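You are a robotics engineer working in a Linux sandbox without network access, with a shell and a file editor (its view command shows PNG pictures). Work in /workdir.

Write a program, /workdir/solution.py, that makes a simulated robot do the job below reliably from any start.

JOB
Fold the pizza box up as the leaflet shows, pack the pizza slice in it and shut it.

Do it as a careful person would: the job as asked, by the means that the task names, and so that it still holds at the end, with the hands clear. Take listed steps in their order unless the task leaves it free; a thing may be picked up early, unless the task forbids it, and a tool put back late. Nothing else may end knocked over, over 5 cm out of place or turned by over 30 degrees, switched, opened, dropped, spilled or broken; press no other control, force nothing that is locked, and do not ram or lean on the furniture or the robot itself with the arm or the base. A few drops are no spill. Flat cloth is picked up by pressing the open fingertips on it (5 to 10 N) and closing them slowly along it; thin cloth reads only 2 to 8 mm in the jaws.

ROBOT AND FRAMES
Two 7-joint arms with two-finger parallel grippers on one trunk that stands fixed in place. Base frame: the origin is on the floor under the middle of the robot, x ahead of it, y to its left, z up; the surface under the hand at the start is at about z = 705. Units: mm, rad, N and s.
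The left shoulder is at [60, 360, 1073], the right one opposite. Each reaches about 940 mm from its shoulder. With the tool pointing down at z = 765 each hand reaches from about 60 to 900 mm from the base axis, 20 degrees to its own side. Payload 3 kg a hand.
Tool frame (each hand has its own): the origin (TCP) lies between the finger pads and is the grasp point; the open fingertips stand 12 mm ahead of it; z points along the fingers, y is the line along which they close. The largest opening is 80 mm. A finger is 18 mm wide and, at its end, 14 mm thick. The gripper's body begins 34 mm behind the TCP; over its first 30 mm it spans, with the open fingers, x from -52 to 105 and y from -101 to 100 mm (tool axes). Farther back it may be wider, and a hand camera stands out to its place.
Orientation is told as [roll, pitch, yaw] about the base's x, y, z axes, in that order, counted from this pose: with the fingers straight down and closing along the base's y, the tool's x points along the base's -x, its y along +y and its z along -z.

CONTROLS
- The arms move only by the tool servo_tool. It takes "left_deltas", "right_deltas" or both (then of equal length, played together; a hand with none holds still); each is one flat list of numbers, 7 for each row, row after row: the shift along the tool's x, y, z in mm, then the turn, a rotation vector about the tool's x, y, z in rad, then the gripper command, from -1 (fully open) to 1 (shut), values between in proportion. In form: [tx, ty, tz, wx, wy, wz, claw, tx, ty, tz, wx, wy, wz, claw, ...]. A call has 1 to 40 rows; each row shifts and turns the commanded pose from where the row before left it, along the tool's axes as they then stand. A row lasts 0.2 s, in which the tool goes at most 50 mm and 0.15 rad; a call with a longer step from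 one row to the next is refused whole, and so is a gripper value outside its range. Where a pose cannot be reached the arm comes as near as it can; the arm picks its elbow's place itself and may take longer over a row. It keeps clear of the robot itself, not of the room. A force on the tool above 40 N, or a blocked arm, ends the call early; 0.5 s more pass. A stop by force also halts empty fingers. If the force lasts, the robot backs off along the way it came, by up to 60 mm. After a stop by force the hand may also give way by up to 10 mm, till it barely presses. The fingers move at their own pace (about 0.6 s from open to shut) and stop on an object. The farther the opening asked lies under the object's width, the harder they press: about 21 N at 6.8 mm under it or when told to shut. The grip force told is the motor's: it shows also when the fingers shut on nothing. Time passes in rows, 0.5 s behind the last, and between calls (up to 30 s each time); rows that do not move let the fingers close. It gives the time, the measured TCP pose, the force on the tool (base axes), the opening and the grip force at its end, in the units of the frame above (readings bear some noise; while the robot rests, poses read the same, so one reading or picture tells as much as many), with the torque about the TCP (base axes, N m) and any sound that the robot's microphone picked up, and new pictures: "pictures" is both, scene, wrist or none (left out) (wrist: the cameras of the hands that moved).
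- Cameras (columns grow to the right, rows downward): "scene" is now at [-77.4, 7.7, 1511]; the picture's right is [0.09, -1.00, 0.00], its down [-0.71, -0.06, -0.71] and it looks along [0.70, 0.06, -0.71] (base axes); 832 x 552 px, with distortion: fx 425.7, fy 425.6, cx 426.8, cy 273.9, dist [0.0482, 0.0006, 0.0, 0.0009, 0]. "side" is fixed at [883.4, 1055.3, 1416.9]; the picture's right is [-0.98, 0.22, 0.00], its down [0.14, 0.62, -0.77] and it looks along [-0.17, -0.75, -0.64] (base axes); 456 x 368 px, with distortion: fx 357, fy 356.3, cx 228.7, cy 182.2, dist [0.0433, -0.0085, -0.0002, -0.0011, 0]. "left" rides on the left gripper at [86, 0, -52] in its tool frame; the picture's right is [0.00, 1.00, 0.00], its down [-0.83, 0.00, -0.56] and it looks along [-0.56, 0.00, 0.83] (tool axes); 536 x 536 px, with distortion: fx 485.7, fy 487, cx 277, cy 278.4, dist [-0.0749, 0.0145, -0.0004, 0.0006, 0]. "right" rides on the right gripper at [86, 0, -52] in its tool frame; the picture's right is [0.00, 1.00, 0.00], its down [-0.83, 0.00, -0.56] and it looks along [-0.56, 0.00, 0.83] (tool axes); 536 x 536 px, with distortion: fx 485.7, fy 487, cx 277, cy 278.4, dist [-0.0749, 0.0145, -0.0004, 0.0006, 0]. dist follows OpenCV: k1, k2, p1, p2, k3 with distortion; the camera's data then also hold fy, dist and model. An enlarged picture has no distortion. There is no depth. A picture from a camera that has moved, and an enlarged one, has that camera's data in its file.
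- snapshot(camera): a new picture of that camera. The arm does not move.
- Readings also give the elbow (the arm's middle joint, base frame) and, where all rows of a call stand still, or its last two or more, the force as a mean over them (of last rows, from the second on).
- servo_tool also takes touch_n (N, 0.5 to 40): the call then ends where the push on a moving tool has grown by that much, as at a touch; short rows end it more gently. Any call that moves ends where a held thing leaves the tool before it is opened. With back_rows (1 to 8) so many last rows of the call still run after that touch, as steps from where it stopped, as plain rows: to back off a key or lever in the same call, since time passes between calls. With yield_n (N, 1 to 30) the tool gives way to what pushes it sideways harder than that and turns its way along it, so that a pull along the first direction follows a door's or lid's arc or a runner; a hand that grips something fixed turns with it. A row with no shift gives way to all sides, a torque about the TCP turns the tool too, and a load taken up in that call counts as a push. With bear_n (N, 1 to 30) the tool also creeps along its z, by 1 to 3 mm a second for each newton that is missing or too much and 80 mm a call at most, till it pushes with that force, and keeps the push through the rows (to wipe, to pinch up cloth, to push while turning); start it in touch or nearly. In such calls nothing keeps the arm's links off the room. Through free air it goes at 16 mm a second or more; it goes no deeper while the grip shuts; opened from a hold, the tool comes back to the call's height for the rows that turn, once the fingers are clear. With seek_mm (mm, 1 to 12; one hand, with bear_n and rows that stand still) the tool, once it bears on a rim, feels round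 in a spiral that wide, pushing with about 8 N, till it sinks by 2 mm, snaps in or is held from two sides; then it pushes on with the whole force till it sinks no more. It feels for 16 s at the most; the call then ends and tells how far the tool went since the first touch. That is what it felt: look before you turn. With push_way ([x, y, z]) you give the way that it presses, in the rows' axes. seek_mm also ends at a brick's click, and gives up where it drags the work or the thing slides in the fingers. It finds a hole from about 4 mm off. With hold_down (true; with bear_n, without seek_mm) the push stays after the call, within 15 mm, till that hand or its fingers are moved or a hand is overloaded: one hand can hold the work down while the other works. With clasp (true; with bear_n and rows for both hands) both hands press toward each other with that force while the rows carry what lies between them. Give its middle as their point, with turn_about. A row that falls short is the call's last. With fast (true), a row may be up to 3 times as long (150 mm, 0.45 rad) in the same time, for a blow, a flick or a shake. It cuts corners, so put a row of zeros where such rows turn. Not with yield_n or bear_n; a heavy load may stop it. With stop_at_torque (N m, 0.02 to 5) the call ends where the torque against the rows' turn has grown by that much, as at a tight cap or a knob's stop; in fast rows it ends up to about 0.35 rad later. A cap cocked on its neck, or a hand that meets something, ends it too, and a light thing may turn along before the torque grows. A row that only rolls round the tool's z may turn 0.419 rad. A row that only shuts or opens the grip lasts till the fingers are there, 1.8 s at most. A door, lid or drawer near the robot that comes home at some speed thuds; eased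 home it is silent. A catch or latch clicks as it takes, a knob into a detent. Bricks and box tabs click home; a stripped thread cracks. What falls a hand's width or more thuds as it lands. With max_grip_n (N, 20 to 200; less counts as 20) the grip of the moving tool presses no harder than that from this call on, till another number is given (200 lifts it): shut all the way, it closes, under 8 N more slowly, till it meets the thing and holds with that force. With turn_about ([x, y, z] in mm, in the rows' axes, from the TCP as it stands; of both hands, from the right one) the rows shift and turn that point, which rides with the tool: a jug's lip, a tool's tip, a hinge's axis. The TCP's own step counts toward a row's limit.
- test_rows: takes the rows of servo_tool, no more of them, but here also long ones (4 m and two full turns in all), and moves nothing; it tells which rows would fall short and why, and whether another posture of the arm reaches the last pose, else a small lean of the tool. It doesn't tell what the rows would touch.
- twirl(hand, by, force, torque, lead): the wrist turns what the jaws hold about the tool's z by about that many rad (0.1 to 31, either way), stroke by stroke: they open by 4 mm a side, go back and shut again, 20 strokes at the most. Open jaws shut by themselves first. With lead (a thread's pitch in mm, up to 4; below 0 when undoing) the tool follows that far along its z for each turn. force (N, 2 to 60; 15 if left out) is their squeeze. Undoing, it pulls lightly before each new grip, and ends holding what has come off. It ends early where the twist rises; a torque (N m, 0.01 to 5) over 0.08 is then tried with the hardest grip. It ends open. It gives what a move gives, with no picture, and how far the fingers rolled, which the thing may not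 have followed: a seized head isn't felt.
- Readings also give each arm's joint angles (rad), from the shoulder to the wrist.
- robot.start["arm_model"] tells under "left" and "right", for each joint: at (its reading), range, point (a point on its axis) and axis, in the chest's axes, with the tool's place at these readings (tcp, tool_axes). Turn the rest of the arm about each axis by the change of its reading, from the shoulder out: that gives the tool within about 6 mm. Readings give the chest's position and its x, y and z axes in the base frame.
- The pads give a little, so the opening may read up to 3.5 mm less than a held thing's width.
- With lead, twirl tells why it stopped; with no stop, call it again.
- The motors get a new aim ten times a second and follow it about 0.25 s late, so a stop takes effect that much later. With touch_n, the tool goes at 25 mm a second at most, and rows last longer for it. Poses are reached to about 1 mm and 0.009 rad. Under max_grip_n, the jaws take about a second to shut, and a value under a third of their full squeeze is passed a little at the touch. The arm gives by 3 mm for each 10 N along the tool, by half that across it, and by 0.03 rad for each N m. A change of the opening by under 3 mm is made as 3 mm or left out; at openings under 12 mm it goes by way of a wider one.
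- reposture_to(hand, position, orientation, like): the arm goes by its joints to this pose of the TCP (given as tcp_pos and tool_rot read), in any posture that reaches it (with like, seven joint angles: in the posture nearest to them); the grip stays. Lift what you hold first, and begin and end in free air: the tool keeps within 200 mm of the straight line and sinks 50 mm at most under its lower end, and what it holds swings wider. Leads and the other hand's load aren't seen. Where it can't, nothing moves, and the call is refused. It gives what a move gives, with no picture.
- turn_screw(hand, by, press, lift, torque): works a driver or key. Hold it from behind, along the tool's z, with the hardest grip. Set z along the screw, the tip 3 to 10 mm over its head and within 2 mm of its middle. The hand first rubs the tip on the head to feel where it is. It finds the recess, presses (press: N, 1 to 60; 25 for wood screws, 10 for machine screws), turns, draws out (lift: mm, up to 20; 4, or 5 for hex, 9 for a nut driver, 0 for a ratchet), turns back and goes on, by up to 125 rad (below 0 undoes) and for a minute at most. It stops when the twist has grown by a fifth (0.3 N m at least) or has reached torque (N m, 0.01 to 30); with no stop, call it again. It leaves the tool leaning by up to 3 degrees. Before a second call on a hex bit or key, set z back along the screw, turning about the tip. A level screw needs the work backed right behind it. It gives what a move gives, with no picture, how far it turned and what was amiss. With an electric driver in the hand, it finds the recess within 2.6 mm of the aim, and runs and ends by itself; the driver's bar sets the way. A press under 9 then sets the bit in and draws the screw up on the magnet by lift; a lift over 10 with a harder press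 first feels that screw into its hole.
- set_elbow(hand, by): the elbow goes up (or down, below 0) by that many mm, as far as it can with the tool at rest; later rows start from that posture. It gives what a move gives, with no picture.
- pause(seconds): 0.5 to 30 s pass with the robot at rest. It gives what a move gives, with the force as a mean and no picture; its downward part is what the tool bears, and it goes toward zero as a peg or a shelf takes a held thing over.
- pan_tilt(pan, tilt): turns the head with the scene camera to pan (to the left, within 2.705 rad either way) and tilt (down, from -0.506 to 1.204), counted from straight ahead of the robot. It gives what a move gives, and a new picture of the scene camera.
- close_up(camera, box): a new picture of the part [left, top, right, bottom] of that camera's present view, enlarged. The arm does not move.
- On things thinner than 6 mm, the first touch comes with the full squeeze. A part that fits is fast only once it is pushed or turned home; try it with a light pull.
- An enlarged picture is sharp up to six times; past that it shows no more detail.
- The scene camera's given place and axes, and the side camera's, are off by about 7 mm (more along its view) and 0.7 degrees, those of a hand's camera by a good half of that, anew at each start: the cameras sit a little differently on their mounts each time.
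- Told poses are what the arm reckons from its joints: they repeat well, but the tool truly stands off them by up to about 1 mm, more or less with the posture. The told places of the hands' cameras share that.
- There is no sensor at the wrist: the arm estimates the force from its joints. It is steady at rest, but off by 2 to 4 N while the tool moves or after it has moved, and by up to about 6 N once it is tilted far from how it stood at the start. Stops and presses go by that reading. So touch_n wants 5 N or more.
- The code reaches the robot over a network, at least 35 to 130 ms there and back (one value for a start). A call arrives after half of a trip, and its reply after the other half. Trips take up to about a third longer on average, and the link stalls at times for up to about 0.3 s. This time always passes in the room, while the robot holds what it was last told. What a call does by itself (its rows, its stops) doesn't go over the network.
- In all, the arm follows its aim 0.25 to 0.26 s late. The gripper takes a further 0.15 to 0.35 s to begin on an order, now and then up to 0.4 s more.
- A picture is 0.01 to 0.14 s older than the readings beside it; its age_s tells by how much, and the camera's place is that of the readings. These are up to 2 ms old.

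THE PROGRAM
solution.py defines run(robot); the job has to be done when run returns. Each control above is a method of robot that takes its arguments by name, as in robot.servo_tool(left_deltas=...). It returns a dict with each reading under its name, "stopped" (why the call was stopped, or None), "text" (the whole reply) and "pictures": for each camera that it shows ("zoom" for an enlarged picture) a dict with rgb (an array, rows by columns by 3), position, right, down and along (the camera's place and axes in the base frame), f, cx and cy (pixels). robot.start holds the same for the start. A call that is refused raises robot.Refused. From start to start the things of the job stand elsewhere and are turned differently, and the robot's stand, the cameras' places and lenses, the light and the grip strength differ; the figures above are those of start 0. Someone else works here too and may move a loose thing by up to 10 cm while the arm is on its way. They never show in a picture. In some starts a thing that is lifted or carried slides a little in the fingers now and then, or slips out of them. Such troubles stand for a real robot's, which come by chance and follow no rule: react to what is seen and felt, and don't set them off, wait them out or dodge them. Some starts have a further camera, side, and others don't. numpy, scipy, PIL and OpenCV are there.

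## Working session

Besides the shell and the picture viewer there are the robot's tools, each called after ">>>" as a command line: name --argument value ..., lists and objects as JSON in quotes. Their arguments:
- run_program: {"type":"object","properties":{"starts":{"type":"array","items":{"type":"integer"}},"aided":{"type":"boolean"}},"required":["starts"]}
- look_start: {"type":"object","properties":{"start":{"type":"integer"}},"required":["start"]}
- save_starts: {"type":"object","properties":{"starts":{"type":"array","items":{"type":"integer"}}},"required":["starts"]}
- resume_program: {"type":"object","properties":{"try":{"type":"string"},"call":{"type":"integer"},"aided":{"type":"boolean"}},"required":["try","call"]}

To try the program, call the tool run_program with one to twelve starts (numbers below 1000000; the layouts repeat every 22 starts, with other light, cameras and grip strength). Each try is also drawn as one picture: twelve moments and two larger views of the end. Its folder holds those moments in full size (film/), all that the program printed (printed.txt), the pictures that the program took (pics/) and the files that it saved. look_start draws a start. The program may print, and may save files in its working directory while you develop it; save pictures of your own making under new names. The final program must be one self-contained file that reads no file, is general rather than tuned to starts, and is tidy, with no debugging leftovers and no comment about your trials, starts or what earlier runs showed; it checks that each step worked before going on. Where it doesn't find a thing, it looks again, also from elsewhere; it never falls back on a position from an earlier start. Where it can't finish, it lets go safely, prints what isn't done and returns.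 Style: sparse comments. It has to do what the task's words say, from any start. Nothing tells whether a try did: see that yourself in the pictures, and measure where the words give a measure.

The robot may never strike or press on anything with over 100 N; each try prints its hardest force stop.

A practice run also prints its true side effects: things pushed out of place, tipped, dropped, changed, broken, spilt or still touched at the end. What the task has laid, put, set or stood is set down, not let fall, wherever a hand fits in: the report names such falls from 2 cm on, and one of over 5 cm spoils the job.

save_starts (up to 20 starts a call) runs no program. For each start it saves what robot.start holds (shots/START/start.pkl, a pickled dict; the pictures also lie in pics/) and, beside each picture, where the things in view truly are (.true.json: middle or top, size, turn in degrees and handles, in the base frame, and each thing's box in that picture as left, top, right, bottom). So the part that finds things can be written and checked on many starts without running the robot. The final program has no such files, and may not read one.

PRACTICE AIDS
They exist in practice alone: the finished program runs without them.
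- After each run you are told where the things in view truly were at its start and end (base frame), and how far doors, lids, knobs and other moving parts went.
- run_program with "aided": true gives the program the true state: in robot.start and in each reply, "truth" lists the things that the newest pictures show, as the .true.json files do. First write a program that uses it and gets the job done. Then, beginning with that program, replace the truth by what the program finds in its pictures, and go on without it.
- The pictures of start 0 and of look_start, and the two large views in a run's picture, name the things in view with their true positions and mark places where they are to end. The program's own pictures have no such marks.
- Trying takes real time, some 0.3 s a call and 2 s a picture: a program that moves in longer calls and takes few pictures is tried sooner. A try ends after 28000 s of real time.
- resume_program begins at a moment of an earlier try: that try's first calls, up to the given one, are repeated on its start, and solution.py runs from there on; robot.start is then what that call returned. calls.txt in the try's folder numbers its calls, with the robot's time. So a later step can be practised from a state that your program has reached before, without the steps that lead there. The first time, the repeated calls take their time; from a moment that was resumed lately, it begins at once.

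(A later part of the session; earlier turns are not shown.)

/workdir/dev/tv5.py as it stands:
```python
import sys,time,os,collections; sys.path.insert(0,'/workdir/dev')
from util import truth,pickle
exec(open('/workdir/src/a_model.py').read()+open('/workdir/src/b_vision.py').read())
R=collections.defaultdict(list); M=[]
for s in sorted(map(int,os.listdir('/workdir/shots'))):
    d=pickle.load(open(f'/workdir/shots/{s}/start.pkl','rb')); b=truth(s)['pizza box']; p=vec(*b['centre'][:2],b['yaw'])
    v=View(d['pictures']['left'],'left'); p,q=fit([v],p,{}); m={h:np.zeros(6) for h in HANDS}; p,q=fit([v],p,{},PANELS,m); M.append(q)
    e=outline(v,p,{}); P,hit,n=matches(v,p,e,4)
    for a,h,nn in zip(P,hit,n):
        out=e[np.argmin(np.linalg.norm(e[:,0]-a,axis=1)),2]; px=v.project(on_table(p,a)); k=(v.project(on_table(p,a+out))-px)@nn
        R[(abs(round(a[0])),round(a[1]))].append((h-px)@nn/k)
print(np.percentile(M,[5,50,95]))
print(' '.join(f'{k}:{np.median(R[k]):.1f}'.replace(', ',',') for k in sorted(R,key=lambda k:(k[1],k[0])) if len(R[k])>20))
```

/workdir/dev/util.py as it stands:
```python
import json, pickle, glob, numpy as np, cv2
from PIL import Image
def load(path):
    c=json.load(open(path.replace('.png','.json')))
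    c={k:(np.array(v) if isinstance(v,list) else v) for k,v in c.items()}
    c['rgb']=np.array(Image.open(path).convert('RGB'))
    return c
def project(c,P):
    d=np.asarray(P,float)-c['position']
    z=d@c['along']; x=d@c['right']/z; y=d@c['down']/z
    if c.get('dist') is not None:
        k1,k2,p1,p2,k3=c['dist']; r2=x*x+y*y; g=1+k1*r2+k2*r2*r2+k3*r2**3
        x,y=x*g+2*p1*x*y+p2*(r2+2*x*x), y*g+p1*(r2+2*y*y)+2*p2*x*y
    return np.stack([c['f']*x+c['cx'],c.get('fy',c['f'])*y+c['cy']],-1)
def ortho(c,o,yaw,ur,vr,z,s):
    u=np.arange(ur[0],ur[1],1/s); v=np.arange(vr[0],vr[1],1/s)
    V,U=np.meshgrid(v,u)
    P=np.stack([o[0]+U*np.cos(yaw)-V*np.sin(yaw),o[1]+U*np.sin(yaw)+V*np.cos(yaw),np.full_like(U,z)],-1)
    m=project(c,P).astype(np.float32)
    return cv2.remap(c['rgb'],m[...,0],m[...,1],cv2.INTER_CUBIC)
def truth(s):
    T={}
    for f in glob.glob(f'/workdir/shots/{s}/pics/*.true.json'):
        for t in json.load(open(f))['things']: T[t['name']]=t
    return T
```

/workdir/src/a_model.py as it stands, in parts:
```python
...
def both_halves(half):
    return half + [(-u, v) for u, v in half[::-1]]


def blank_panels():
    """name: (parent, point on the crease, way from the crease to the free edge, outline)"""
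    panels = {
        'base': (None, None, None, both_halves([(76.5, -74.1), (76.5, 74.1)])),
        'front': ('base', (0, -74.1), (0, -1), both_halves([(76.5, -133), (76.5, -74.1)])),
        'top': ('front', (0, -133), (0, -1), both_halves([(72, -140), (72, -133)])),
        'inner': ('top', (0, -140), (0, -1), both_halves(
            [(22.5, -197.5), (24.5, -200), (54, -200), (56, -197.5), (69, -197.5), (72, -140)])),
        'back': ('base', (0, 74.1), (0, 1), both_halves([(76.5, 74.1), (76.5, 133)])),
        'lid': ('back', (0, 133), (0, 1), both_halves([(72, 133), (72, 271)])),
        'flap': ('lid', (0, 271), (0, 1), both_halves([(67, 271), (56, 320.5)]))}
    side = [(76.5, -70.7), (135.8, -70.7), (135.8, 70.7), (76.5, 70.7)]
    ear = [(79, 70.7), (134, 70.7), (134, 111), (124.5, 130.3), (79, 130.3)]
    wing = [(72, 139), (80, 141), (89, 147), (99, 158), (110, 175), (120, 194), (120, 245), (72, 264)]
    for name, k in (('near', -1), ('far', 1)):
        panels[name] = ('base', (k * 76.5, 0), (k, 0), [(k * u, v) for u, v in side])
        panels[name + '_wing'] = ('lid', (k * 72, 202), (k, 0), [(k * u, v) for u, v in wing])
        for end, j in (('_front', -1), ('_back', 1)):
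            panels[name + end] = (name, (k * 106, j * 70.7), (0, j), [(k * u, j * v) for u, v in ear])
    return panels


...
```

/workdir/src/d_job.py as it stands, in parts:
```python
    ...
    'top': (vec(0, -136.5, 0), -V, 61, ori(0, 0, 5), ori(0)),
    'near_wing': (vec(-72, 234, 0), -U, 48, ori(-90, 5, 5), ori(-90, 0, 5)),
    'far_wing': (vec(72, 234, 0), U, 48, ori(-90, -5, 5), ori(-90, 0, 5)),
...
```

```bash
cd /workdir; python3 - <<'E'
p='src/a_model.py'; s=open(p).read()
s=s.replace("wing = [(72, 139), (80, 141), (89, 147), (99, 158), (110, 175), (120, 194), (120, 245), (72, 264)]","wing = [(72, 138.5), (80, 140), (90.5, 145.5), (101, 156.5), (112, 173.5), (122.5, 193), (122.5, 244),\n            (72, 264)]")
s=s.replace("both_halves([(72, -140), (72, -133)])","both_halves([(73.7, -140), (73.7, -133)])").replace("(69, -197.5), (72, -140)]","(70, -197.5), (73.7, -140)]")
s=s.replace("\n\n\n\ndef ","\n\n\ndef ")
open(p,'w').write(s)
p='src/d_job.py'; s=open(p).read()
s=s.replace("-U, 48, ori","-U, 50.5, ori").replace(" U, 48, ori"," U, 50.5, ori")
open(p,'w').write(s)
E
python3 dev/tv5.py | cut -c1-60; (cat src/dbg.py; echo "OPT.update(fix=True)") > src/t.py; src/mk t
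```

```text
[0.92737282 0.9939896  1.        ]
(73,-154):0.4 (73,-149):0.1 (73,-144):0.1 (74,-136):0.1 (76,
```

>>> run_program --starts '[44,47,50,56,61,64]' --aided true

```text
start 44: the program ran to its end; ended at 522 s after 216 calls; force stops 0; side effects: none; picture: runs/048_start44/film.png
truly, at the start (base frame, mm): pizza box middle [685.0, 222.0, 706.0], turned 1.0 degrees; pizza slice middle [682.0, -125.0, 726.0], turned -88.0 degrees; pizza box inside top [685.0, 224.0, 708.0], turned 1.0 degrees; pizza plate middle [687.0, -125.0, 714.0], turned -88.0 degrees; pizza box left side middle [579.0, 221.0, 706.0], turned to -0.0 degrees (shut 90.0, open 0.0); pizza box left back ear middle [578.0, 321.0, 706.0], turned to 0.0 degrees (shut 90.0, open 0.0); pizza box left front ear middle [581.0, 120.0, 706.0], turned to -0.0 degrees (shut 90.0, open 0.0); pizza box left lid wing middle [588.0, 426.0, 706.0], turned to 0.0 degrees (shut 90.0, open 0.0); pizza box inner wall middle [688.0, 53.0, 706.0], turned to -0.0 degrees (shut 90.0, open 0.0); pizza box back wall middle [684.0, 326.0, 706.0], turned to -0.0 degrees (shut 90.0, open 0.0); pizza box wall top middle [687.0, 85.0, 706.0], turned to -0.0 degrees (shut 90.0, open 0.0); pizza box front wall middle [687.0, 118.0, 706.0], turned to -0.0 degrees (shut 90.0, open 0.0); pizza box lid middle [682.0, 424.0, 706.0], turned to 0.0 degrees (shut 90.0, open 0.0); coffee mill crank middle [840.0, -487.0, 903.0], turned to 0.0 degrees (shut 0.0, open 360.0); coffee mill drawer middle [818.0, -420.0, 737.0], slid to 0.0 (shut 0.0, open 75.0); coffee mill middle [840.0, -420.0, 788.0], turned -90.0 degrees
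truly, at the end (base frame, mm): pizza box middle [566.0, 184.0, 707.0], turned -1.0 degrees; pizza slice middle [682.0, -125.0, 726.0], turned -88.0 degrees; pizza box inside top [566.0, 186.0, 708.0], turned -1.0 degrees; pizza box right back ear middle [618.0, 259.0, 739.0], turned to 80.7 degrees (shut 90.0, open 0.0); pizza box left back ear middle [518.0, 261.0, 738.0], turned to 81.3 degrees (shut 90.0, open 0.0); pizza box lid middle [570.0, 387.0, 706.0], turned to 0.0 degrees (shut 90.0, open 0.0); pizza box back wall middle [568.0, 288.0, 707.0], turned to -0.0 degrees (shut 90.0, open 0.0); pizza box left lid wing middle [476.0, 392.0, 707.0], turned to 0.1 degrees (shut 90.0, open 0.0); pizza box right lid wing middle [664.0, 388.0, 707.0], turned to 0.1 degrees (shut 90.0, open 0.0); pizza box lid flap middle [572.0, 480.0, 707.0], turned to 0.0 degrees (shut 90.0, open 0.0); pizza box left side middle [487.0, 186.0, 736.0], turned to 85.9 degrees (shut 90.0, open 0.0); pizza box right side middle [645.0, 183.0, 736.0], turned to 83.6 degrees (shut 90.0, open 0.0); pizza box right front ear middle [615.0, 111.0, 739.0], turned to 85.8 degrees (shut 90.0, open 0.0); pizza box left front ear middle [515.0, 112.0, 738.0], turned to 85.6 degrees (shut 90.0, open 0.0); pizza box front wall middle [564.0, 81.0, 707.0], turned to 0.2 degrees (shut 90.0, open 0.0); pizza box inner wall middle [563.0, 42.0, 737.0], turned to 77.0 degrees (shut 90.0, open 0.0)
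truly, parts that move: pizza box left side turns from 90 (shut) to 0 (open) degrees: -0 at the start, -1.5 to 147.3 on the way, 85.9 at the end; pizza box left back ear turns from 90 (shut) to 0 (open) degrees: 0 at the start, -25.8 to 137.7 on the way, 81.3 at the end; pizza box left front ear turns from 90 (shut) to 0 (open) degrees: -0 at the start, -25.5 to 144.7 on the way, 85.6 at the end; pizza box left lid wing turns from 90 (shut) to 0 (open) degrees: 0 at the start, 0 to 0.1 on the way, 0.1 at the end; pizza box inner wall turns from 90 (shut) to 0 (open) degrees: -0 at the start, -0 to 129.8 on the way, 77 at the end; pizza box back wall turns from 90 (shut) to 0 (open) degrees: -0 at the start, -2.8 to 0.9 on the way, -0 at the end; pizza box wall top turns from 90 (shut) to 0 (open) degrees: -0 at the start, -0.2 to 19.2 on the way, 8 at the end; pizza box front wall turns from 90 (shut) to 0 (open) degrees: -0 at the start, -2.9 to 4.6 on the way, 0.2 at the end

[0] edge 479 plate [ 681. -129.] [687.0, -125.0, 714.0] 
[1]  (4.5,5.2,-0.4 q0.69)  (5.1,4.2,-0.1 q0.75) cal -0.8,0.6,-0.3 at [566. 182.  -2.] 
[2] near=32/31 (-0.6,0.5,-0.1 q0.93) near=86/87 (-0.4,1.9,-0.3 q0.89) 
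[3] far=28/29 (-0.8,0.3,-0.3 q0.94) far=84/86 (-1.9,1.5,-0.1 q0.96) 
[4] 
[5] 
[6] 
[7] 
[8]   the box is not to be seen
top=26/30 (-2.1,1.8,-0.4 q0.47) 
[8]   the box is not to be seen
top=58/83 (-3.3,-1.0,-0.2 q0.73) 
[8] top=118/8 (-2.8,2.6,-0.3 q0.44)   the panel stands at 8 degrees
top=20/85 (-1.9,1.1,-0.3 q0.48) 
[8] top=30/8 (-3.9,-6.4,0.1 q0.44)   the panel stands at 8 degrees
Not done: the front wall; the inner wall; moving the tray to where both hands reach; the near wing; the far wing; the flap; the back wall; packing the slice; shutting the lid

start 47: the program ran to its end; ended at 450 s after 186 calls; force stops 0; side effects: none; picture: runs/048_start47/film.png
truly, at the start (base frame, mm): pizza box middle [635.0, 185.0, 706.0], turned -18.0 degrees; pizza slice middle [632.0, -128.0, 726.0], turned -89.0 degrees; pizza box inside top [636.0, 186.0, 708.0], turned -18.0 degrees; pizza plate middle [637.0, -128.0, 714.0], turned -89.0 degrees; pizza box left side middle [534.0, 217.0, 706.0], turned to -0.0 degrees (shut 90.0, open 0.0); pizza box left back ear middle [565.0, 312.0, 706.0], turned to 0.0 degrees (shut 90.0, open 0.0); pizza box left front ear middle [504.0, 121.0, 706.0], turned to -0.0 degrees (shut 90.0, open 0.0); pizza box inner wall middle [584.0, 23.0, 706.0], turned to -0.0 degrees (shut 90.0, open 0.0); pizza box back wall middle [667.0, 283.0, 706.0], turned to -0.0 degrees (shut 90.0, open 0.0); pizza box left lid wing middle [608.0, 409.0, 706.0], turned to 0.0 degrees (shut 90.0, open 0.0); pizza box wall top middle [594.0, 54.0, 706.0], turned to -0.0 degrees (shut 90.0, open 0.0); pizza box front wall middle [604.0, 86.0, 706.0], turned to -0.0 degrees (shut 90.0, open 0.0); pizza box lid middle [697.0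, 377.0, 706.0], turned to 0.0 degrees (shut 90.0, open 0.0); pizza box right front ear middle [706.0, 57.0, 706.0], turned to -0.0 degrees (shut 90.0, open 0.0); coffee mill crank middle [790.0, -487.0, 903.0], turned to 0.0 degrees (shut 0.0, open 360.0); pizza box right side middle [736.0, 152.0, 706.0], turned to -0.0 degrees (shut 90.0, open 0.0)
truly, at the end (base frame, mm): pizza box middle [537.0, 200.0, 707.0], turned -3.0 degrees; pizza slice middle [632.0, -128.0, 726.0], turned -89.0 degrees; pizza box inside top [538.0, 202.0, 708.0], turned -3.0 degrees; pizza box lid middle [550.0, 402.0, 706.0], turned to 0.0 degrees (shut 90.0, open 0.0); pizza box lid flap middle [555.0, 496.0, 707.0], turned to 0.1 degrees (shut 90.0, open 0.0); pizza box right back ear middle [592.0, 272.0, 738.0], turned to 81.1 degrees (shut 90.0, open 0.0); pizza box left back ear middle [492.0, 278.0, 738.0], turned to 81.3 degrees (shut 90.0, open 0.0); pizza box right lid wing middle [644.0, 400.0, 707.0], turned to 0.1 degrees (shut 90.0, open 0.0); pizza box left lid wing middle [456.0, 411.0, 707.0], turned to 0.1 degrees (shut 90.0, open 0.0); pizza box back wall middle [544.0, 304.0, 707.0], turned to -0.0 degrees (shut 90.0, open 0.0); pizza box inner wall middle [529.0, 58.0, 738.0], turned to 69.0 degrees (shut 90.0, open 0.0); pizza box right side middle [616.0, 195.0, 736.0], turned to 84.9 degrees (shut 90.0, open 0.0); pizza box left side middle [459.0, 205.0, 736.0], turned to 85.6 degrees (shut 90.0, open 0.0); pizza box left front ear middle [484.0, 131.0, 738.0], turned to 86.4 degrees (shut 90.0, open 0.0); pizza box wall top middle [529.0, 64.0, 708.0], turned to 13.9 degrees (shut 90.0, open 0.0); pizza box right front ear middle [583.0, 124.0, 738.0], turned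 to 85.3 degrees (shut 90.0, open 0.0)
truly, parts that move: pizza box left side turns from 90 (shut) to 0 (open) degrees: -0 at the start, -0.2 to 148.3 on the way, 85.6 at the end; pizza box left back ear turns from 90 (shut) to 0 (open) degrees: 0 at the start, -27.8 to 137.6 on the way, 81.3 at the end; pizza box left front ear turns from 90 (shut) to 0 (open) degrees: -0 at the start, -27.8 to 145.8 on the way, 86.4 at the end; pizza box inner wall turns from 90 (shut) to 0 (open) degrees: -0 at the start, -0 to 117.9 on the way, 69 at the end; pizza box back wall turns from 90 (shut) to 0 (open) degrees: -0 at the start, -1.6 to 0.9 on the way, -0 at the end; pizza box left lid wing turns from 90 (shut) to 0 (open) degrees: 0 at the start, 0 to 0.1 on the way, 0.1 at the end; pizza box wall top turns from 90 (shut) to 0 (open) degrees: -0 at the start, -0.2 to 28.9 on the way, 13.9 at the end; pizza box front wall turns from 90 (shut) to 0 (open) degrees: -0 at the start, -3.1 to 2 on the way, 0.8 at the end

[0] edge 430 plate [ 637. -128.] [637.0, -128.0, 714.0] 
[1]  (0.4,3.2,0.4 q0.96)  (-0.1,3.4,0.2 q0.98) cal -0.7,1.5,0.1 at [537. 199.  -4.] 
[2] near=30/30 (-1.6,1.3,0.0 q0.95) near=86/87 (-1.1,1.6,0.0 q0.96) 
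[3] far=28/29 (-0.6,1.6,0.0 q0.95) far=84/87 (-1.0,1.6,0.1 q0.93) 
[4] 
[5] 
[6] 
[7] 
[8] top=26/-83 (-2.1,1.8,-0.0 q0.56) top=118/14 (-3.9,-5.6,0.3 q0.49)   the panel stands at 14 degrees
  the box is not to be seen
  the box is not to be seen
  the box is not to be seen
Not done: the front wall; the inner wall; moving the tray to where both hands reach; the near wing; the far wing; the flap; the back wall; packing the slice; shutting the lid

start 50: the program ran to its end; ended at 451 s after 183 calls; force stops 0; side effects: none; picture: runs/048_start50/film.png
truly, at the start (base frame, mm): pizza box middle [727.0, 214.0, 706.0], turned 19.0 degrees; pizza slice middle [752.0, -138.0, 726.0], turned -75.0 degrees; pizza box inside top [727.0, 216.0, 708.0], turned 19.0 degrees; pizza box left back ear middle [594.0, 274.0, 706.0], turned to 0.0 degrees (shut 90.0, open 0.0); pizza box left lid wing middle [571.0, 377.0, 706.0], turned to 0.0 degrees (shut 90.0, open 0.0); pizza box left side middle [627.0, 179.0, 706.0], turned to -0.0 degrees (shut 90.0, open 0.0); pizza box back wall middle [693.0, 312.0, 706.0], turned to -0.0 degrees (shut 90.0, open 0.0); pizza box lid middle [661.0, 405.0, 706.0], turned to 0.0 degrees (shut 90.0, open 0.0); pizza box lid flap middle [630.0, 493.0, 706.0], turned to 0.0 degrees (shut 90.0, open 0.0); pizza box left front ear middle [660.0, 85.0, 706.0], turned to -0.0 degrees (shut 90.0, open 0.0); pizza box right lid wing middle [749.0, 439.0, 706.0], turned to 0.0 degrees (shut 90.0, open 0.0); pizza plate middle [756.0, -137.0, 714.0], turned -75.0 degrees; pizza box right back ear middle [795.0, 343.0, 706.0], turned to 0.0 degrees (shut 90.0, open 0.0); pizza box front wall middle [761.0, 116.0, 706.0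], turned to -0.0 degrees (shut 90.0, open 0.0); pizza box right side middle [828.0, 249.0, 706.0], turned to -0.0 degrees (shut 90.0, open 0.0); pizza box wall top middle [772.0, 85.0, 706.0], turned to -0.0 degrees (shut 90.0, open 0.0)
truly, at the end (base frame, mm): pizza box middle [610.0, 156.0, 707.0], turned 1.0 degrees; pizza slice middle [752.0, -138.0, 726.0], turned -75.0 degrees; pizza box inside top [610.0, 157.0, 708.0], turned 1.0 degrees; pizza box lid middle [605.0, 358.0, 706.0], turned to 0.0 degrees (shut 90.0, open 0.0); pizza box lid flap middle [602.0, 451.0, 707.0], turned to 0.3 degrees (shut 90.0, open 0.0); pizza box left back ear middle [557.0, 229.0, 739.0], turned to 81.3 degrees (shut 90.0, open 0.0); pizza box right back ear middle [658.0, 232.0, 739.0], turned to 81.4 degrees (shut 90.0, open 0.0); pizza box left lid wing middle [510.0, 359.0, 707.0], turned to 0.1 degrees (shut 90.0, open 0.0); pizza box right lid wing middle [699.0, 364.0, 707.0], turned to 0.1 degrees (shut 90.0, open 0.0); pizza box back wall middle [607.0, 259.0, 707.0], turned to -0.0 degrees (shut 90.0, open 0.0); pizza box inner wall middle [614.0, 12.0, 737.0], turned to 71.1 degrees (shut 90.0, open 0.0); pizza box left side middle [530.0, 154.0, 736.0], turned to 83.1 degrees (shut 90.0, open 0.0); pizza box right side middle [689.0, 158.0, 736.0], turned to 84.5 degrees (shut 90.0, open 0.0); pizza box left front ear middle [561.0, 82.0, 739.0], turned to 86.1 degrees (shut 90.0, open 0.0); pizza box wall top middle [613.0, 19.0, 708.0], turned to 10.8 degrees (shut 90.0, open 0.0); pizza box right front ear middle [662.0, 84.0, 739.0], turned to 85.6 degrees (shut 90.0, open 0.0)
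truly, parts that move: pizza box left back ear turns from 90 (shut) to 0 (open) degrees: 0 at the start, -29.4 to 137.6 on the way, 81.3 at the end; pizza box left lid wing turns from 90 (shut) to 0 (open) degrees: 0 at the start, 0 to 0.1 on the way, 0.1 at the end; pizza box left side turns from 90 (shut) to 0 (open) degrees: -0 at the start, -2.1 to 148.8 on the way, 83.1 at the end; pizza box back wall turns from 90 (shut) to 0 (open) degrees: -0 at the start, -3.3 to 0.6 on the way, -0 at the end; pizza box lid turns from 90 (shut) to 0 (open) degrees: 0 at the start, -0.2 to 2.3 on the way, 0 at the end; pizza box lid flap turns from 90 (shut) to 0 (open) degrees: 0 at the start, 0 to 0.4 on the way, 0.3 at the end; pizza box left front ear turns from 90 (shut) to 0 (open) degrees: -0 at the start, -29 to 145.3 on the way, 86.1 at the end; pizza box right lid wing turns from 90 (shut) to 0 (open) degrees: 0 at the start, 0 to 0.1 on the way, 0.1 at the end

[0] edge 522 plate [ 753. -134.] [756.0, -137.0, 714.0] 
[1]  (-0.4,0.9,-0.1 q0.88)  (-0.5,0.9,-0.1 q0.94) cal -0.3,-0.3,0.0 at [610. 155.   1.] 
[2] near=30/30 (0.4,1.0,0.1 q0.96) near=84/88 (0.1,0.1,0.1 q0.95) 
[3] far=28/30 (0.4,0.1,-0.0 q0.89) far=84/87 (-0.2,-0.1,0.1 q0.86) 
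[4] 
[5] 
[6] 
[7] 
[8] top=28/-79 (-1.9,1.1,-0.1 q0.44)   the box is not to be seen
  the box is not to be seen
  the box is not to be seen
  the box is not to be seen
Not done: the front wall; the inner wall; moving the tray to where both hands reach; the near wing; the far wing; the flap; the back wall; packing the slice; shutting the lid

start 56: the program ran to its end; ended at 581 s after 239 calls; force stops 0; side effects: none; picture: runs/048_start56/film.png
truly, at the start (base frame, mm): pizza box middle [601.0, 223.0, 706.0], turned 26.0 degrees; pizza slice middle [560.0, -74.0, 726.0], turned -89.0 degrees; pizza box inside top [601.0, 225.0, 708.0], turned 26.0 degrees; pizza plate middle [565.0, -74.0, 714.0], turned -89.0 degrees; pizza box back wall middle [557.0, 317.0, 706.0], turned to -0.0 degrees (shut 90.0, open 0.0); pizza box right back ear middle [654.0, 359.0, 706.0], turned to 0.0 degrees (shut 90.0, open 0.0); pizza box right lid wing middle [598.0, 449.0, 706.0], turned to 0.0 degrees (shut 90.0, open 0.0); pizza box lid middle [514.0, 406.0, 706.0], turned to 0.0 degrees (shut 90.0, open 0.0); pizza box right side middle [697.0, 269.0, 706.0], turned to -0.0 degrees (shut 90.0, open 0.0); pizza box left lid wing middle [428.0, 368.0, 706.0], turned to 0.0 degrees (shut 90.0, open 0.0); pizza box lid flap middle [474.0, 490.0, 706.0], turned to 0.0 degrees (shut 90.0, open 0.0); pizza box left back ear middle [463.0, 268.0, 706.0], turned to 0.0 degrees (shut 90.0, open 0.0); coffee mill middle [740.0, -370.0, 788.0], turned -90.0 degrees; coffee mill drawer middle [718.0, -370.0, 737.0], slid to 0.0 (shut 0.0, open 75.0); pizza box left side middle [506.0, 177.0, 706.0], turned to -0.0 degrees (shut 90.0, open 0.0); pizza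 box inner wall middle [675.0, 71.0, 706.0], turned to -0.0 degrees (shut 90.0, open 0.0)
truly, at the end (base frame, mm): pizza box middle [531.0, 246.0, 707.0], turned -8.0 degrees; pizza slice middle [560.0, -74.0, 726.0], turned -89.0 degrees; pizza box inside top [531.0, 248.0, 708.0], turned -8.0 degrees; pizza box left back ear middle [492.0, 327.0, 739.0], turned to 81.0 degrees (shut 90.0, open 0.0); pizza box right back ear middle [591.0, 314.0, 739.0], turned to 81.3 degrees (shut 90.0, open 0.0); pizza box lid middle [558.0, 447.0, 706.0], turned to 0.0 degrees (shut 90.0, open 0.0); pizza box back wall middle [545.0, 349.0, 707.0], turned to -0.0 degrees (shut 90.0, open 0.0); pizza box left lid wing middle [465.0, 463.0, 707.0], turned to 0.1 degrees (shut 90.0, open 0.0); pizza box right lid wing middle [652.0, 437.0, 707.0], turned to 0.1 degrees (shut 90.0, open 0.0); pizza box lid flap middle [571.0, 539.0, 707.0], turned to 0.0 degrees (shut 90.0, open 0.0); pizza box left side middle [453.0, 257.0, 736.0], turned to 84.8 degrees (shut 90.0, open 0.0); pizza box right side middle [610.0, 235.0, 736.0], turned to 84.2 degrees (shut 90.0, open 0.0); pizza box left front ear middle [472.0, 181.0, 739.0], turned to 86.0 degrees (shut 90.0, open 0.0); pizza box right front ear middle [571.0, 167.0, 739.0], turned to 85.3 degrees (shut 90.0, open 0.0); pizza box inner wall middle [512.0, 105.0, 736.0], turned to 79.5 degrees (shut 90.0, open 0.0); pizza box front wall middle [517.0, 143.0, 707.0], turned to 0.0 degrees (shut 90.0, open 0.0)
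truly, parts that move: pizza box back wall turns from 90 (shut) to 0 (open) degrees: -0 at the start, -1.2 to 1.2 on the way, -0 at the end; pizza box right back ear turns from 90 (shut) to 0 (open) degrees: 0 at the start, -26.7 to 137.7 on the way, 81.3 at the end; pizza box right lid wing turns from 90 (shut) to 0 (open) degrees: 0 at the start, 0 to 0.1 on the way, 0.1 at the end; pizza box lid turns from 90 (shut) to 0 (open) degrees: 0 at the start, -0.1 to 0.8 on the way, 0 at the end; pizza box right side turns from 90 (shut) to 0 (open) degrees: -0 at the start, -0 to 147.7 on the way, 84.2 at the end; pizza box left lid wing turns from 90 (shut) to 0 (open) degrees: 0 at the start, 0 to 0.1 on the way, 0.1 at the end; pizza box lid flap turns from 90 (shut) to 0 (open) degrees: 0 at the start, 0 to 0 on the way, 0 at the end; pizza box left back ear turns from 90 (shut) to 0 (open) degrees: 0 at the start, -27.9 to 137.4 on the way, 81 at the end

[0] edge 389 plate [569. -74.] [565.0, -74.0, 714.0] 
[1]  (-1.3,-1.7,-0.2 q0.46)  (-2.5,-1.9,-0.5 q0.47) cal 0.4,0.8,0.4 at [526. 245.  -7.] 
[2] near=0/0 (-0.0,1.1,0.3 q0.95)   the panel did not lift
near=0/-99 (-0.3,0.9,0.1 q1.00) 
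[2] near=30/30 (-0.0,1.0,0.3 q0.95) near=84/88 (0.2,1.0,0.3 q0.94) 
[3] far=30/29 (0.6,0.7,0.3 q0.93) far=84/87 (0.2,1.0,0.3 q0.96) 
[4] 
[5] 
[6] 
[7] 
[8] top=24/-76 (0.4,-0.4,0.8 q0.59) top=24/-76 (0.8,0.0,0.7 q0.59)   the panel stands at 47 degrees
top=22/26 (-1.3,0.8,0.1 q0.84) 
[8] top=84/6 (-3.1,-6.9,0.8 q0.51)   the panel stands at 6 degrees
top=58/82 (-1.0,1.7,-0.1 q0.46) 
[8] top=84/6 (-3.1,-7.5,0.8 q0.48)   the panel stands at 6 degrees
top=58/85 (-0.6,2.1,-0.0 q0.45) 
[8] top=82/6 (-2.8,-7.3,1.0 q0.48)   the panel stands at 6 degrees
Not done: the front wall; the inner wall; moving the tray to where both hands reach; the near wing; the far wing; the flap; the back wall; packing the slice; shutting the lid

start 61: the program ran to its end; ended at 533 s after 222 calls; force stops 0; side effects: none; picture: runs/048_start61/film.png
truly, at the start (base frame, mm): pizza box middle [729.0, 169.0, 706.0], turned -17.0 degrees; pizza slice middle [769.0, -116.0, 726.0], turned -97.0 degrees; pizza box inside top [730.0, 171.0, 708.0], turned -17.0 degrees; pizza box left back ear middle [658.0, 297.0, 706.0], turned to 0.0 degrees (shut 90.0, open 0.0); pizza box left side middle [628.0, 201.0, 706.0], turned to -0.0 degrees (shut 90.0, open 0.0); pizza box left lid wing middle [701.0, 394.0, 706.0], turned to 0.0 degrees (shut 90.0, open 0.0); pizza box left front ear middle [598.0, 106.0, 706.0], turned to -0.0 degrees (shut 90.0, open 0.0); pizza box inner wall middle [678.0, 8.0, 706.0], turned to -0.0 degrees (shut 90.0, open 0.0); pizza box back wall middle [760.0, 268.0, 706.0], turned to -0.0 degrees (shut 90.0, open 0.0); pizza box wall top middle [688.0, 39.0, 706.0], turned to -0.0 degrees (shut 90.0, open 0.0); pizza plate middle [774.0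, -117.0, 714.0], turned -97.0 degrees; pizza box lid middle [790.0, 362.0, 706.0], turned to 0.0 degrees (shut 90.0, open 0.0); pizza box front wall middle [698.0, 70.0, 706.0], turned to -0.0 degrees (shut 90.0, open 0.0); pizza box lid flap middle [818.0, 452.0, 706.0], turned to 0.0 degrees (shut 90.0, open 0.0); pizza box right front ear middle [800.0, 42.0, 706.0], turned to -0.0 degrees (shut 90.0, open 0.0); pizza box right back ear middle [860.0, 233.0, 706.0], turned to 0.0 degrees (shut 90.0, open 0.0)
truly, at the end (base frame, mm): pizza box middle [618.0, 151.0, 707.0], turned -2.0 degrees; pizza slice middle [769.0, -116.0, 726.0], turned -97.0 degrees; pizza box inside top [618.0, 153.0, 708.0], turned -2.0 degrees; pizza box left back ear middle [569.0, 228.0, 739.0], turned to 81.1 degrees (shut 90.0, open 0.0); pizza box right back ear middle [671.0, 225.0, 739.0], turned to 81.1 degrees (shut 90.0, open 0.0); pizza box lid middle [625.0, 354.0, 706.0], turned to 0.0 degrees (shut 90.0, open 0.0); pizza box back wall middle [621.0, 255.0, 707.0], turned to -0.0 degrees (shut 90.0, open 0.0); pizza box left lid wing middle [530.0, 360.0, 707.0], turned to 0.1 degrees (shut 90.0, open 0.0); pizza box right lid wing middle [719.0, 354.0, 707.0], turned to 0.1 degrees (shut 90.0, open 0.0); pizza box lid flap middle [628.0, 447.0, 707.0], turned to 0.0 degrees (shut 90.0, open 0.0); pizza box left side middle [538.0, 154.0, 736.0], turned to 82.9 degrees (shut 90.0, open 0.0); pizza box right side middle [698.0, 149.0, 736.0], turned to 83.9 degrees (shut 90.0, open 0.0); pizza box left front ear middle [565.0, 80.0, 739.0], turned to 85.9 degrees (shut 90.0, open 0.0); pizza box right front ear middle [666.0, 77.0, 739.0], turned to 85.5 degrees (shut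 90.0, open 0.0); pizza box inner wall middle [613.0, 9.0, 737.0], turned to 77.5 degrees (shut 90.0, open 0.0); pizza box front wall middle [615.0, 48.0, 707.0], turned to 0.5 degrees (shut 90.0, open 0.0)
truly, parts that move: pizza box left back ear turns from 90 (shut) to 0 (open) degrees: 0 at the start, -24.7 to 137.3 on the way, 81.1 at the end; pizza box left side turns from 90 (shut) to 0 (open) degrees: -0 at the start, -0.9 to 146.9 on the way, 82.9 at the end; pizza box left lid wing turns from 90 (shut) to 0 (open) degrees: 0 at the start, 0 to 0.1 on the way, 0.1 at the end; pizza box left front ear turns from 90 (shut) to 0 (open) degrees: -0 at the start, -24.4 to 145.2 on the way, 85.9 at the end; pizza box inner wall turns from 90 (shut) to 0 (open) degrees: -0 at the start, -0 to 130.9 on the way, 77.5 at the end; pizza box back wall turns from 90 (shut) to 0 (open) degrees: -0 at the start, -2.4 to 0.7 on the way, -0 at the end; pizza box wall top turns from 90 (shut) to 0 (open) degrees: -0 at the start, -0.2 to 19 on the way, 7.6 at the end; pizza box lid turns from 90 (shut) to 0 (open) degrees: 0 at the start, 0 to 1.7 on the way, 0 at the end

[0] edge 529 plate [ 767. -113.] [774.0, -117.0, 714.0] 
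[1]  (-7.2,7.2,-0.4 q0.92)  (-7.1,6.9,-0.7 q0.84) cal -0.6,0.3,-0.4 at [618. 148.  -3.] 
[2] near=30/30 (-0.0,0.7,-0.4 q0.88) near=84/87 (-0.3,1.5,-0.3 q0.89) 
[3] far=30/30 (-0.2,0.6,-0.4 q0.86) far=84/86 (-0.4,1.8,-0.2 q0.87) 
[4] 
[5] 
[6] 
[7] 
[8] top=28/-76 (-1.0,-0.5,-0.2 q0.44) top=78/8 (-6.3,11.6,1.1 q0.47)   the panel stands at 8 degrees
top=58/80 (-1.6,2.9,-0.5 q0.57) 
[8] top=78/8 (-5.7,15.1,1.4 q0.45)   the panel stands at 8 degrees
top=58/85 (-1.5,2.0,-0.3 q0.58) 
[8] top=80/8 (-5.1,14.9,1.4 q0.44)   the panel stands at 8 degrees
top=58/85 (-1.2,2.0,-0.3 q0.57) 
[8] top=82/8 (-6.0,15.2,1.4 q0.43)   the panel stands at 8 degrees
Not done: the front wall; the inner wall; moving the tray to where both hands reach; the near wing; the far wing; the flap; the back wall; packing the slice; shutting the lid

start 64: the program ran to its end; ended at 943 s after 374 calls; force stops 1, the hardest at 40 N; side effects: none; picture: runs/048_start64/film.png
truly, at the start (base frame, mm): pizza box middle [629.0, 32.0, 706.0], turned -13.0 degrees; pizza slice middle [638.0, -280.0, 726.0], turned -95.0 degrees; pizza box inside top [630.0, 33.0, 708.0], turned -13.0 degrees; pizza plate middle [643.0, -280.0, 714.0], turned -95.0 degrees; pizza box back wall middle [652.0, 133.0, 706.0], turned to -0.0 degrees (shut 90.0, open 0.0); pizza box inner wall middle [592.0, -133.0, 706.0], turned to -0.0 degrees (shut 90.0, open 0.0); pizza box left back ear middle [548.0, 153.0, 706.0], turned to 0.0 degrees (shut 90.0, open 0.0); pizza box lid middle [674.0, 229.0, 706.0], turned to 0.0 degrees (shut 90.0, open 0.0); pizza box left side middle [526.0, 55.0, 706.0], turned to -0.0 degrees (shut 90.0, open 0.0); pizza box wall top middle [599.0, -102.0, 706.0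], turned to -0.0 degrees (shut 90.0, open 0.0); pizza box left lid wing middle [583.0, 253.0, 706.0], turned to 0.0 degrees (shut 90.0, open 0.0); pizza box right back ear middle [755.0, 106.0, 706.0], turned to 0.0 degrees (shut 90.0, open 0.0); pizza box right side middle [733.0, 8.0, 706.0], turned to -0.0 degrees (shut 90.0, open 0.0); pizza box front wall middle [606.0, -69.0, 706.0], turned to -0.0 degrees (shut 90.0, open 0.0); pizza box right lid wing middle [767.0, 212.0, 706.0], turned to 0.0 degrees (shut 90.0, open 0.0); pizza box left front ear middle [504.0, -43.0, 706.0], turned to -0.0 degrees (shut 90.0, open 0.0)
truly, at the end (base frame, mm): pizza box middle [589.0, 76.0, 706.0], turned 5.0 degrees; pizza slice middle [638.0, -280.0, 726.0], turned -95.0 degrees; pizza box inside top [589.0, 78.0, 708.0], turned 5.0 degrees; pizza box wall top middle [594.0, 5.0, 765.0], turned to 90.8 degrees (shut 90.0, open 0.0); pizza box right side middle [665.0, 82.0, 736.0], turned to 89.3 degrees (shut 90.0, open 0.0); pizza box inner wall middle [594.0, 9.0, 736.0], turned to 88.5 degrees (shut 90.0, open 0.0); pizza box front wall middle [595.0, 2.0, 736.0], turned to 89.5 degrees (shut 90.0, open 0.0); pizza box lid flap middle [569.0, 325.0, 816.0], turned to 54.7 degrees (shut 90.0, open 0.0); pizza box right back ear middle [630.0, 155.0, 736.0], turned to 81.0 degrees (shut 90.0, open 0.0); pizza box left lid wing middle [502.0, 251.0, 775.0], turned to 88.2 degrees (shut 90.0, open 0.0); pizza box left side middle [512.0, 70.0, 736.0], turned to 89.3 degrees (shut 90.0, open 0.0); pizza box left back ear middle [535.0, 147.0, 736.0], turned to 81.9 degrees (shut 90.0, open 0.0); pizza box lid middle [573.0, 266.0, 754.0], turned to 21.7 degrees (shut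 90.0, open 0.0); pizza box right lid wing middle [643.0, 263.0, 775.0], turned to 97.2 degrees (shut 90.0, open 0.0); pizza box back wall middle [580.0, 179.0, 712.0], turned to 10.6 degrees (shut 90.0, open 0.0); pizza plate middle [643.0, -280.0, 714.0], turned -95.0 degrees
truly, parts that move: pizza box back wall turns from 90 (shut) to 0 (open) degrees: -0 at the start, -2.1 to 52.3 on the way, 10.6 at the end; pizza box inner wall turns from 90 (shut) to 0 (open) degrees: -0 at the start, -5.4 to 108.5 on the way, 88.5 at the end; pizza box left back ear turns from 90 (shut) to 0 (open) degrees: 0 at the start, -26.9 to 138.4 on the way, 81.9 at the end; pizza box lid turns from 90 (shut) to 0 (open) degrees: 0 at the start, -0.1 to 57.6 on the way, 21.7 at the end; pizza box left side turns from 90 (shut) to 0 (open) degrees: -0 at the start, -0 to 147.7 on the way, 89.3 at the end; pizza box wall top turns from 90 (shut) to 0 (open) degrees: -0 at the start, -0.2 to 126.6 on the way, 90.8 at the end; pizza box left lid wing turns from 90 (shut) to 0 (open) degrees: 0 at the start, 0 to 160.7 on the way, 88.2 at the end; pizza box right back ear turns from 90 (shut) to 0 (open) degrees: 0 at the start, -26.6 to 137 on the way, 81 at the end

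[0] edge 429 plate [ 642. -286.] [643.0, -280.0, 714.0] 
[1]  (-2.9,-2.1,-0.5 q0.82)  (-4.1,-1.4,-0.6 q0.74) cal -0.0,-0.2,-0.3 at [562. 168.  -2.] 
[2] near=30/31 (-0.2,0.3,-0.3 q0.95) near=84/87 (-0.5,0.1,-0.3 q0.98) 
[3] far=30/29 (0.1,0.2,-0.3 q0.96) far=86/87 (-0.4,0.3,-0.2 q0.95) 
[4] 
[5] 
[6] 
[7] 
[8] top=26/-97 (-1.3,-1.5,-0.4 q0.58)   stopped in row 16 (right hand): the force on the tool passed its limit at 40 N (the readings are from after the stop); the commanded pose is now the measured one
top=24/26 (-1.3,-1.4,-0.3 q0.76) 
[8] top=118/-97 (-0.9,-2.7,-0.4 q0.53) 
[9] 
[10]  (-0.2,0.1,-0.3 q0.86)  (-1.2,1.7,-0.3 q0.84) 
[11] near_wing=0/0 (-0.9,1.6,-0.4 q0.55)   the panel did not lift
near_wing=0/0 (-0.9,1.4,-0.4 q0.79) 
[11] near_wing=26/29 (-1.0,1.5,-0.4 q0.54) near_wing=92/96 (-1.3,1.7,-0.4 q0.54) 
[12] far_wing=30/29 (-1.2,1.5,-0.2 q0.45) far_wing=94/97 (-0.6,2.2,-0.2 q0.46) 
[13] flap=30/30 (-1.5,-0.2,-0.2 q0.43) flap=66/68 (-1.3,0.0,-0.1 q0.42) 
[14] back=16/13 (0.2,0.4,-0.1 q1.00) back=36/23 (-0.1,0.5,-0.1 q0.97)   the back wall did not stay up
back=34/22 (0.0,1.3,-0.1 q1.00) 
[14] back=24/14 (0.1,0.8,0.1 q1.00)   the back wall did not stay up
back=16/14 (-0.2,1.2,-0.1 q1.00) 
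[14] back=18/12 (0.4,0.9,0.2 q1.00)   the back wall did not stay up
back=18/12 (0.0,0.8,0.1 q1.00) 
[14] back=18/11 (-0.1,1.4,0.1 q1.00)   the back wall did not stay up
Not done: the back wall; packing the slice; shutting the lid
```

```bash
cd /workdir
for s in 44 47 56 64; do echo == $s; awk '/STEP 8/{f=1} f' runs/048_start$s/trace.txt | grep -n "snap" | cut -d' ' -f1 | cut -d: -f2 | head -8 | tr '\n' ' '; done; echo; awk '/STEP 8/{f=1} /STEP 10/{f=0} f' runs/048_start64/trace.txt | cut -c1-200 | grep -v "repo\|pry<"
```

```text
== 44
144 146 148 155 165 167 169 176 == 47
141 148 150 152 159 161 163 170 == 56
168 175 182 192 194 196 203 213 == 64
143 153 163 190 197 221 228 243 
STEP 8
129 330.5 serv bear<bear_down l tip 0.2,160.0,7.0 F -3.1,-0.9,21.1 g 79.7 @557.8,170.0,-0.7 
130 332.8 serv swing<pry r tip 0.5,-221.9,88.1 F 0.3,0.5,1.0 g 0.0 @557.8,170.0,-0.7 
142 357.7 serv swing<look r tip 0.4,-200.0,266.9 F -0.7,-0.1,-0.4 g 79.9 @558.4,171.0,-0.6 
143  snap view<view @558.4,171.0,-0.6 
  SEE top=26/-97 (-1.3,-1.5,-0.4 q0.58)
144 362.4 serv swing<push r tip -0.6,-233.9,77.2 F -0.8,0.4,2.1 g 0.0 @558.4,171.0,-0.6 
145 364.2 serv push<stand_up r tip -0.5,-225.0,10.9 F 0.1,1.5,1.2 g 0.0 @558.4,171.0,-0.6 
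146 367.9 serv push<stand_up r tip -0.3,-184.8,43.7 F 1.2,0.4,1.1 g 0.0 top=29 front=2 @559.0,185.0,-0.6 !stopped in row 16 (right hand): the force on the tool passed its limit at 40 N (the readings a
147 370.5 serv free_hands<recover l tip 2.9,162.2,238.6 F -0.8,1.3,-1.4 g 79.9 r tip 0.6,-184.8,238.5 F -0.0,0.7,-0.1 g 0.0 top=24 front=0 @559.1,185.0,-0.6 
148 371.7 serv swing<recover r tip 0.8,-185.2,263.2 F 0.1,-0.4,0.2 g 0.0 @559.2,185.0,-0.6 
149 375.1 serv swing<recover r tip 0.3,-198.1,268.4 F 0.3,0.1,0.5 g 79.9 @559.2,185.0,-0.6 
150 376.3 serv swing<recover l tip 2.6,161.5,264.0 F -1.7,1.4,-2.0 g 79.9 @559.1,185.0,-0.6 
151 378.0 serv swing<recover l tip 0.4,228.4,267.9 F 1.1,-0.6,-0.3 g 79.9 @559.0,185.0,-0.6 
152 379.0 serv swing<look r tip 0.6,-197.9,267.8 F -0.7,0.5,0.5 g 79.9 @559.0,185.0,-0.6 
153  snap view<view @559.0,185.0,-0.6 
  SEE top=24/26 (-1.3,-1.4,-0.3 q0.76)
STEP 8
154 381.2 serv swing<press l tip -0.4,159.5,138.4 F 0.6,2.1,-1.1 g 79.9 @559.2,185.0,-0.6 
155 383.4 serv press<hold l tip 0.7,159.3,7.3 F -1.1,-1.6,-1.4 g 79.9 @559.2,185.0,-0.7 
156 385.6 serv bear<bear_down l tip 0.7,159.2,6.8 F -8.0,-1.9,22.0 g 79.9 @559.2,185.0,-0.7 
157 389.0 serv swing<push r tip -0.7,-233.7,78.3 F -0.6,-0.3,0.7 g 0.5 @559.1,185.0,-0.7 
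158 390.8 serv push<stand_up r tip -0.7,-222.7,10.3 F 0.7,-0.1,1.4 g 0.5 @559.1,185.0,-0.7 
159 398.0 serv push<stand_up r tip -0.6,-116.9,32.9 F 0.1,-0.8,4.2 g 0.5 inner=11 top=125 @559.6,185.1,-0.5 
160 406.6 paus pause<push @559.6,185.1,-0.5 
161 410.0 serv push<stand_up r tip -0.5,-197.6,43.1 F -0.6,1.6,-0.5 g 0.5 inner=2 top=74 @559.6,185.1,-0.5 
162 413.8 serv swing<look r tip -0.1,-198.1,269.2 F -0.3,0.3,-0.5 g 79.4 @559.6,185.0,-0.5 
163  snap view<view @559.6,185.0,-0.5 
  SEE top=118/-97 (-0.9,-2.7,-0.4 q0.53)
164 418.4 serv swing<pinch r tip -0.4,-145.2,98.3 F 1.4,-0.5,2.1 g 40.1 @559.6,185.1,-0.5 
165 422.4 serv pinch<raise_front r tip -0.9,-143.3,44.2 F 1.7,4.4,-0.5 g 3.1 inner=5 top=70 @559.1,185.0,-0.8 
166 423.7 serv pinch<raise_front r tip -1.0,-143.3,44.2 F 1.3,4.0,-0.4 g 3.1 @559.1,185.0,-0.8 
167 431.6 serv raise_front<g r tip 0.6,-56.4,103.5 F 0.2,-1.7,1.8 g 2.9 inner=-5 top=32 front=86 near_front=89 far_front=89 @560.7,185.2,-0.5 
168 440.2 paus pause<raise_front @560.7,185.2,-0.5 
169 441.8 serv raise_front<g r tip -0.1,-93.5,92.4 F 0.9,1.5,0.4 g 2.9 inner=1 top=62 front=47 near_front=86 far_front=86 @559.9,185.0,-0.7 
170 443.8 serv let_go<raise_front r tip -0.1,-94.4,132.2 F 0.2,1.2,1.3 g 39.8 @559.9,185.0,-0.7 
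STEP 9
171 446.4 serv swing<roll_inner r tip -0.7,-161.6,125.6 F 0.3,-2.1,-0.5 g 44.9 @559.9,185.0,-0.7 
172 447.6 serv roll_inner<g r tip -0.4,-147.7,72.6 F 0.1,-2.3,1.3 g 44.9 @559.9,185.0,-0.7 
173 450.2 serv roll_inner<g r tip -0.4,-105.1,56.5 F -0.0,-3.2,0.7 g 44.9 top=80 front=53 @559.9,185.0,-0.7 
174 451.8 serv roll_inner<g r tip -0.3,-82.4,60.2 F 0.4,-2.7,0.6 g 44.9 top=83 inner=2 front=63 @559.8,185.0,-0.8 
175 453.4 serv roll_inner<g r tip 0.1,-61.3,62.6 F -0.4,-4.6,0.9 g 45.1 top=67 front=84 near_front=89 far_front=89 @559.8,185.0,-0.8 
176 454.9 serv roll_inner<g r tip 1.1,-55.2,60.9 F 1.8,-3.6,1.2 g 45.1 top=82 inner=4 near_front=91 far_front=91 near=87 @560.0,185.0,-0.8 
177 456.1 serv roll_inner<g r tip 0.2,-53.9,56.9 F 0.1,-0.8,2.9 g 45.1 top=94 inner=7 front=87 near=90 far=90 @560.0,185.0,-0.7 
178 459.1 serv bear<roll_inner r tip 0.2,-52.8,43.0 F 0.6,0.6,5.7 g 44.9 inner=21 top=97 front=89 @560.0,185.0,-0.7 
179 462.1 serv bear<roll_inner r tip 0.5,-52.4,15.6 F -3.0,0.3,15.3 g 45.1 inner=47 @560.2,185.0,-0.7 
180 463.0 serv roll_inner<g r tip 0.9,-52.7,18.1 F -0.6,1.8,0.9 g 45.1 inner=45 @560.2,185.0,-0.7 
181 466.2 serv roll_inner<g r tip -0.9,-63.4,24.2 F -2.2,6.2,2.3 g 19.4 inner=77 top=88 @560.2,185.0,-0.7 
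182 470.3 serv roll_inner<g r tip -1.3,-69.3,24.3 F -2.6,3.3,3.0 g 9.4 inner=108 top=72 @559.8,184.0,-0.9 
183 471.9 serv roll_inner<g r tip -0.6,-70.4,22.6 F -0.1,0.8,-0.5 g 13.4 inner=98 top=82 @559.8,184.0,-0.9 !heard: click, click
184 475.0 serv bear<roll_inner r tip 0.5,-68.4,15.8 F -7.5,-5.0,22.5 g 13.2 front=90 inner=90 top=90 @559.8,184.0,-0.9 
185 476.2 serv roll_inner<g r tip 0.1,-70.9,15.8 F -0.1,0.3,0.6 g 24.2 @560.0,184.0,-0.8 
186 477.7 serv swing<roll_inner r tip 0.0,-70.5,85.3 F -0.1,-0.9,-0.1 g 24.2 @560.0,184.0,-0.8 
187 479.2 serv swing<roll_inner r tip -0.5,-89.3,120.8 F -0.6,0.4,0.5 g 30.2 @560.1,184.0,-0.8 
```

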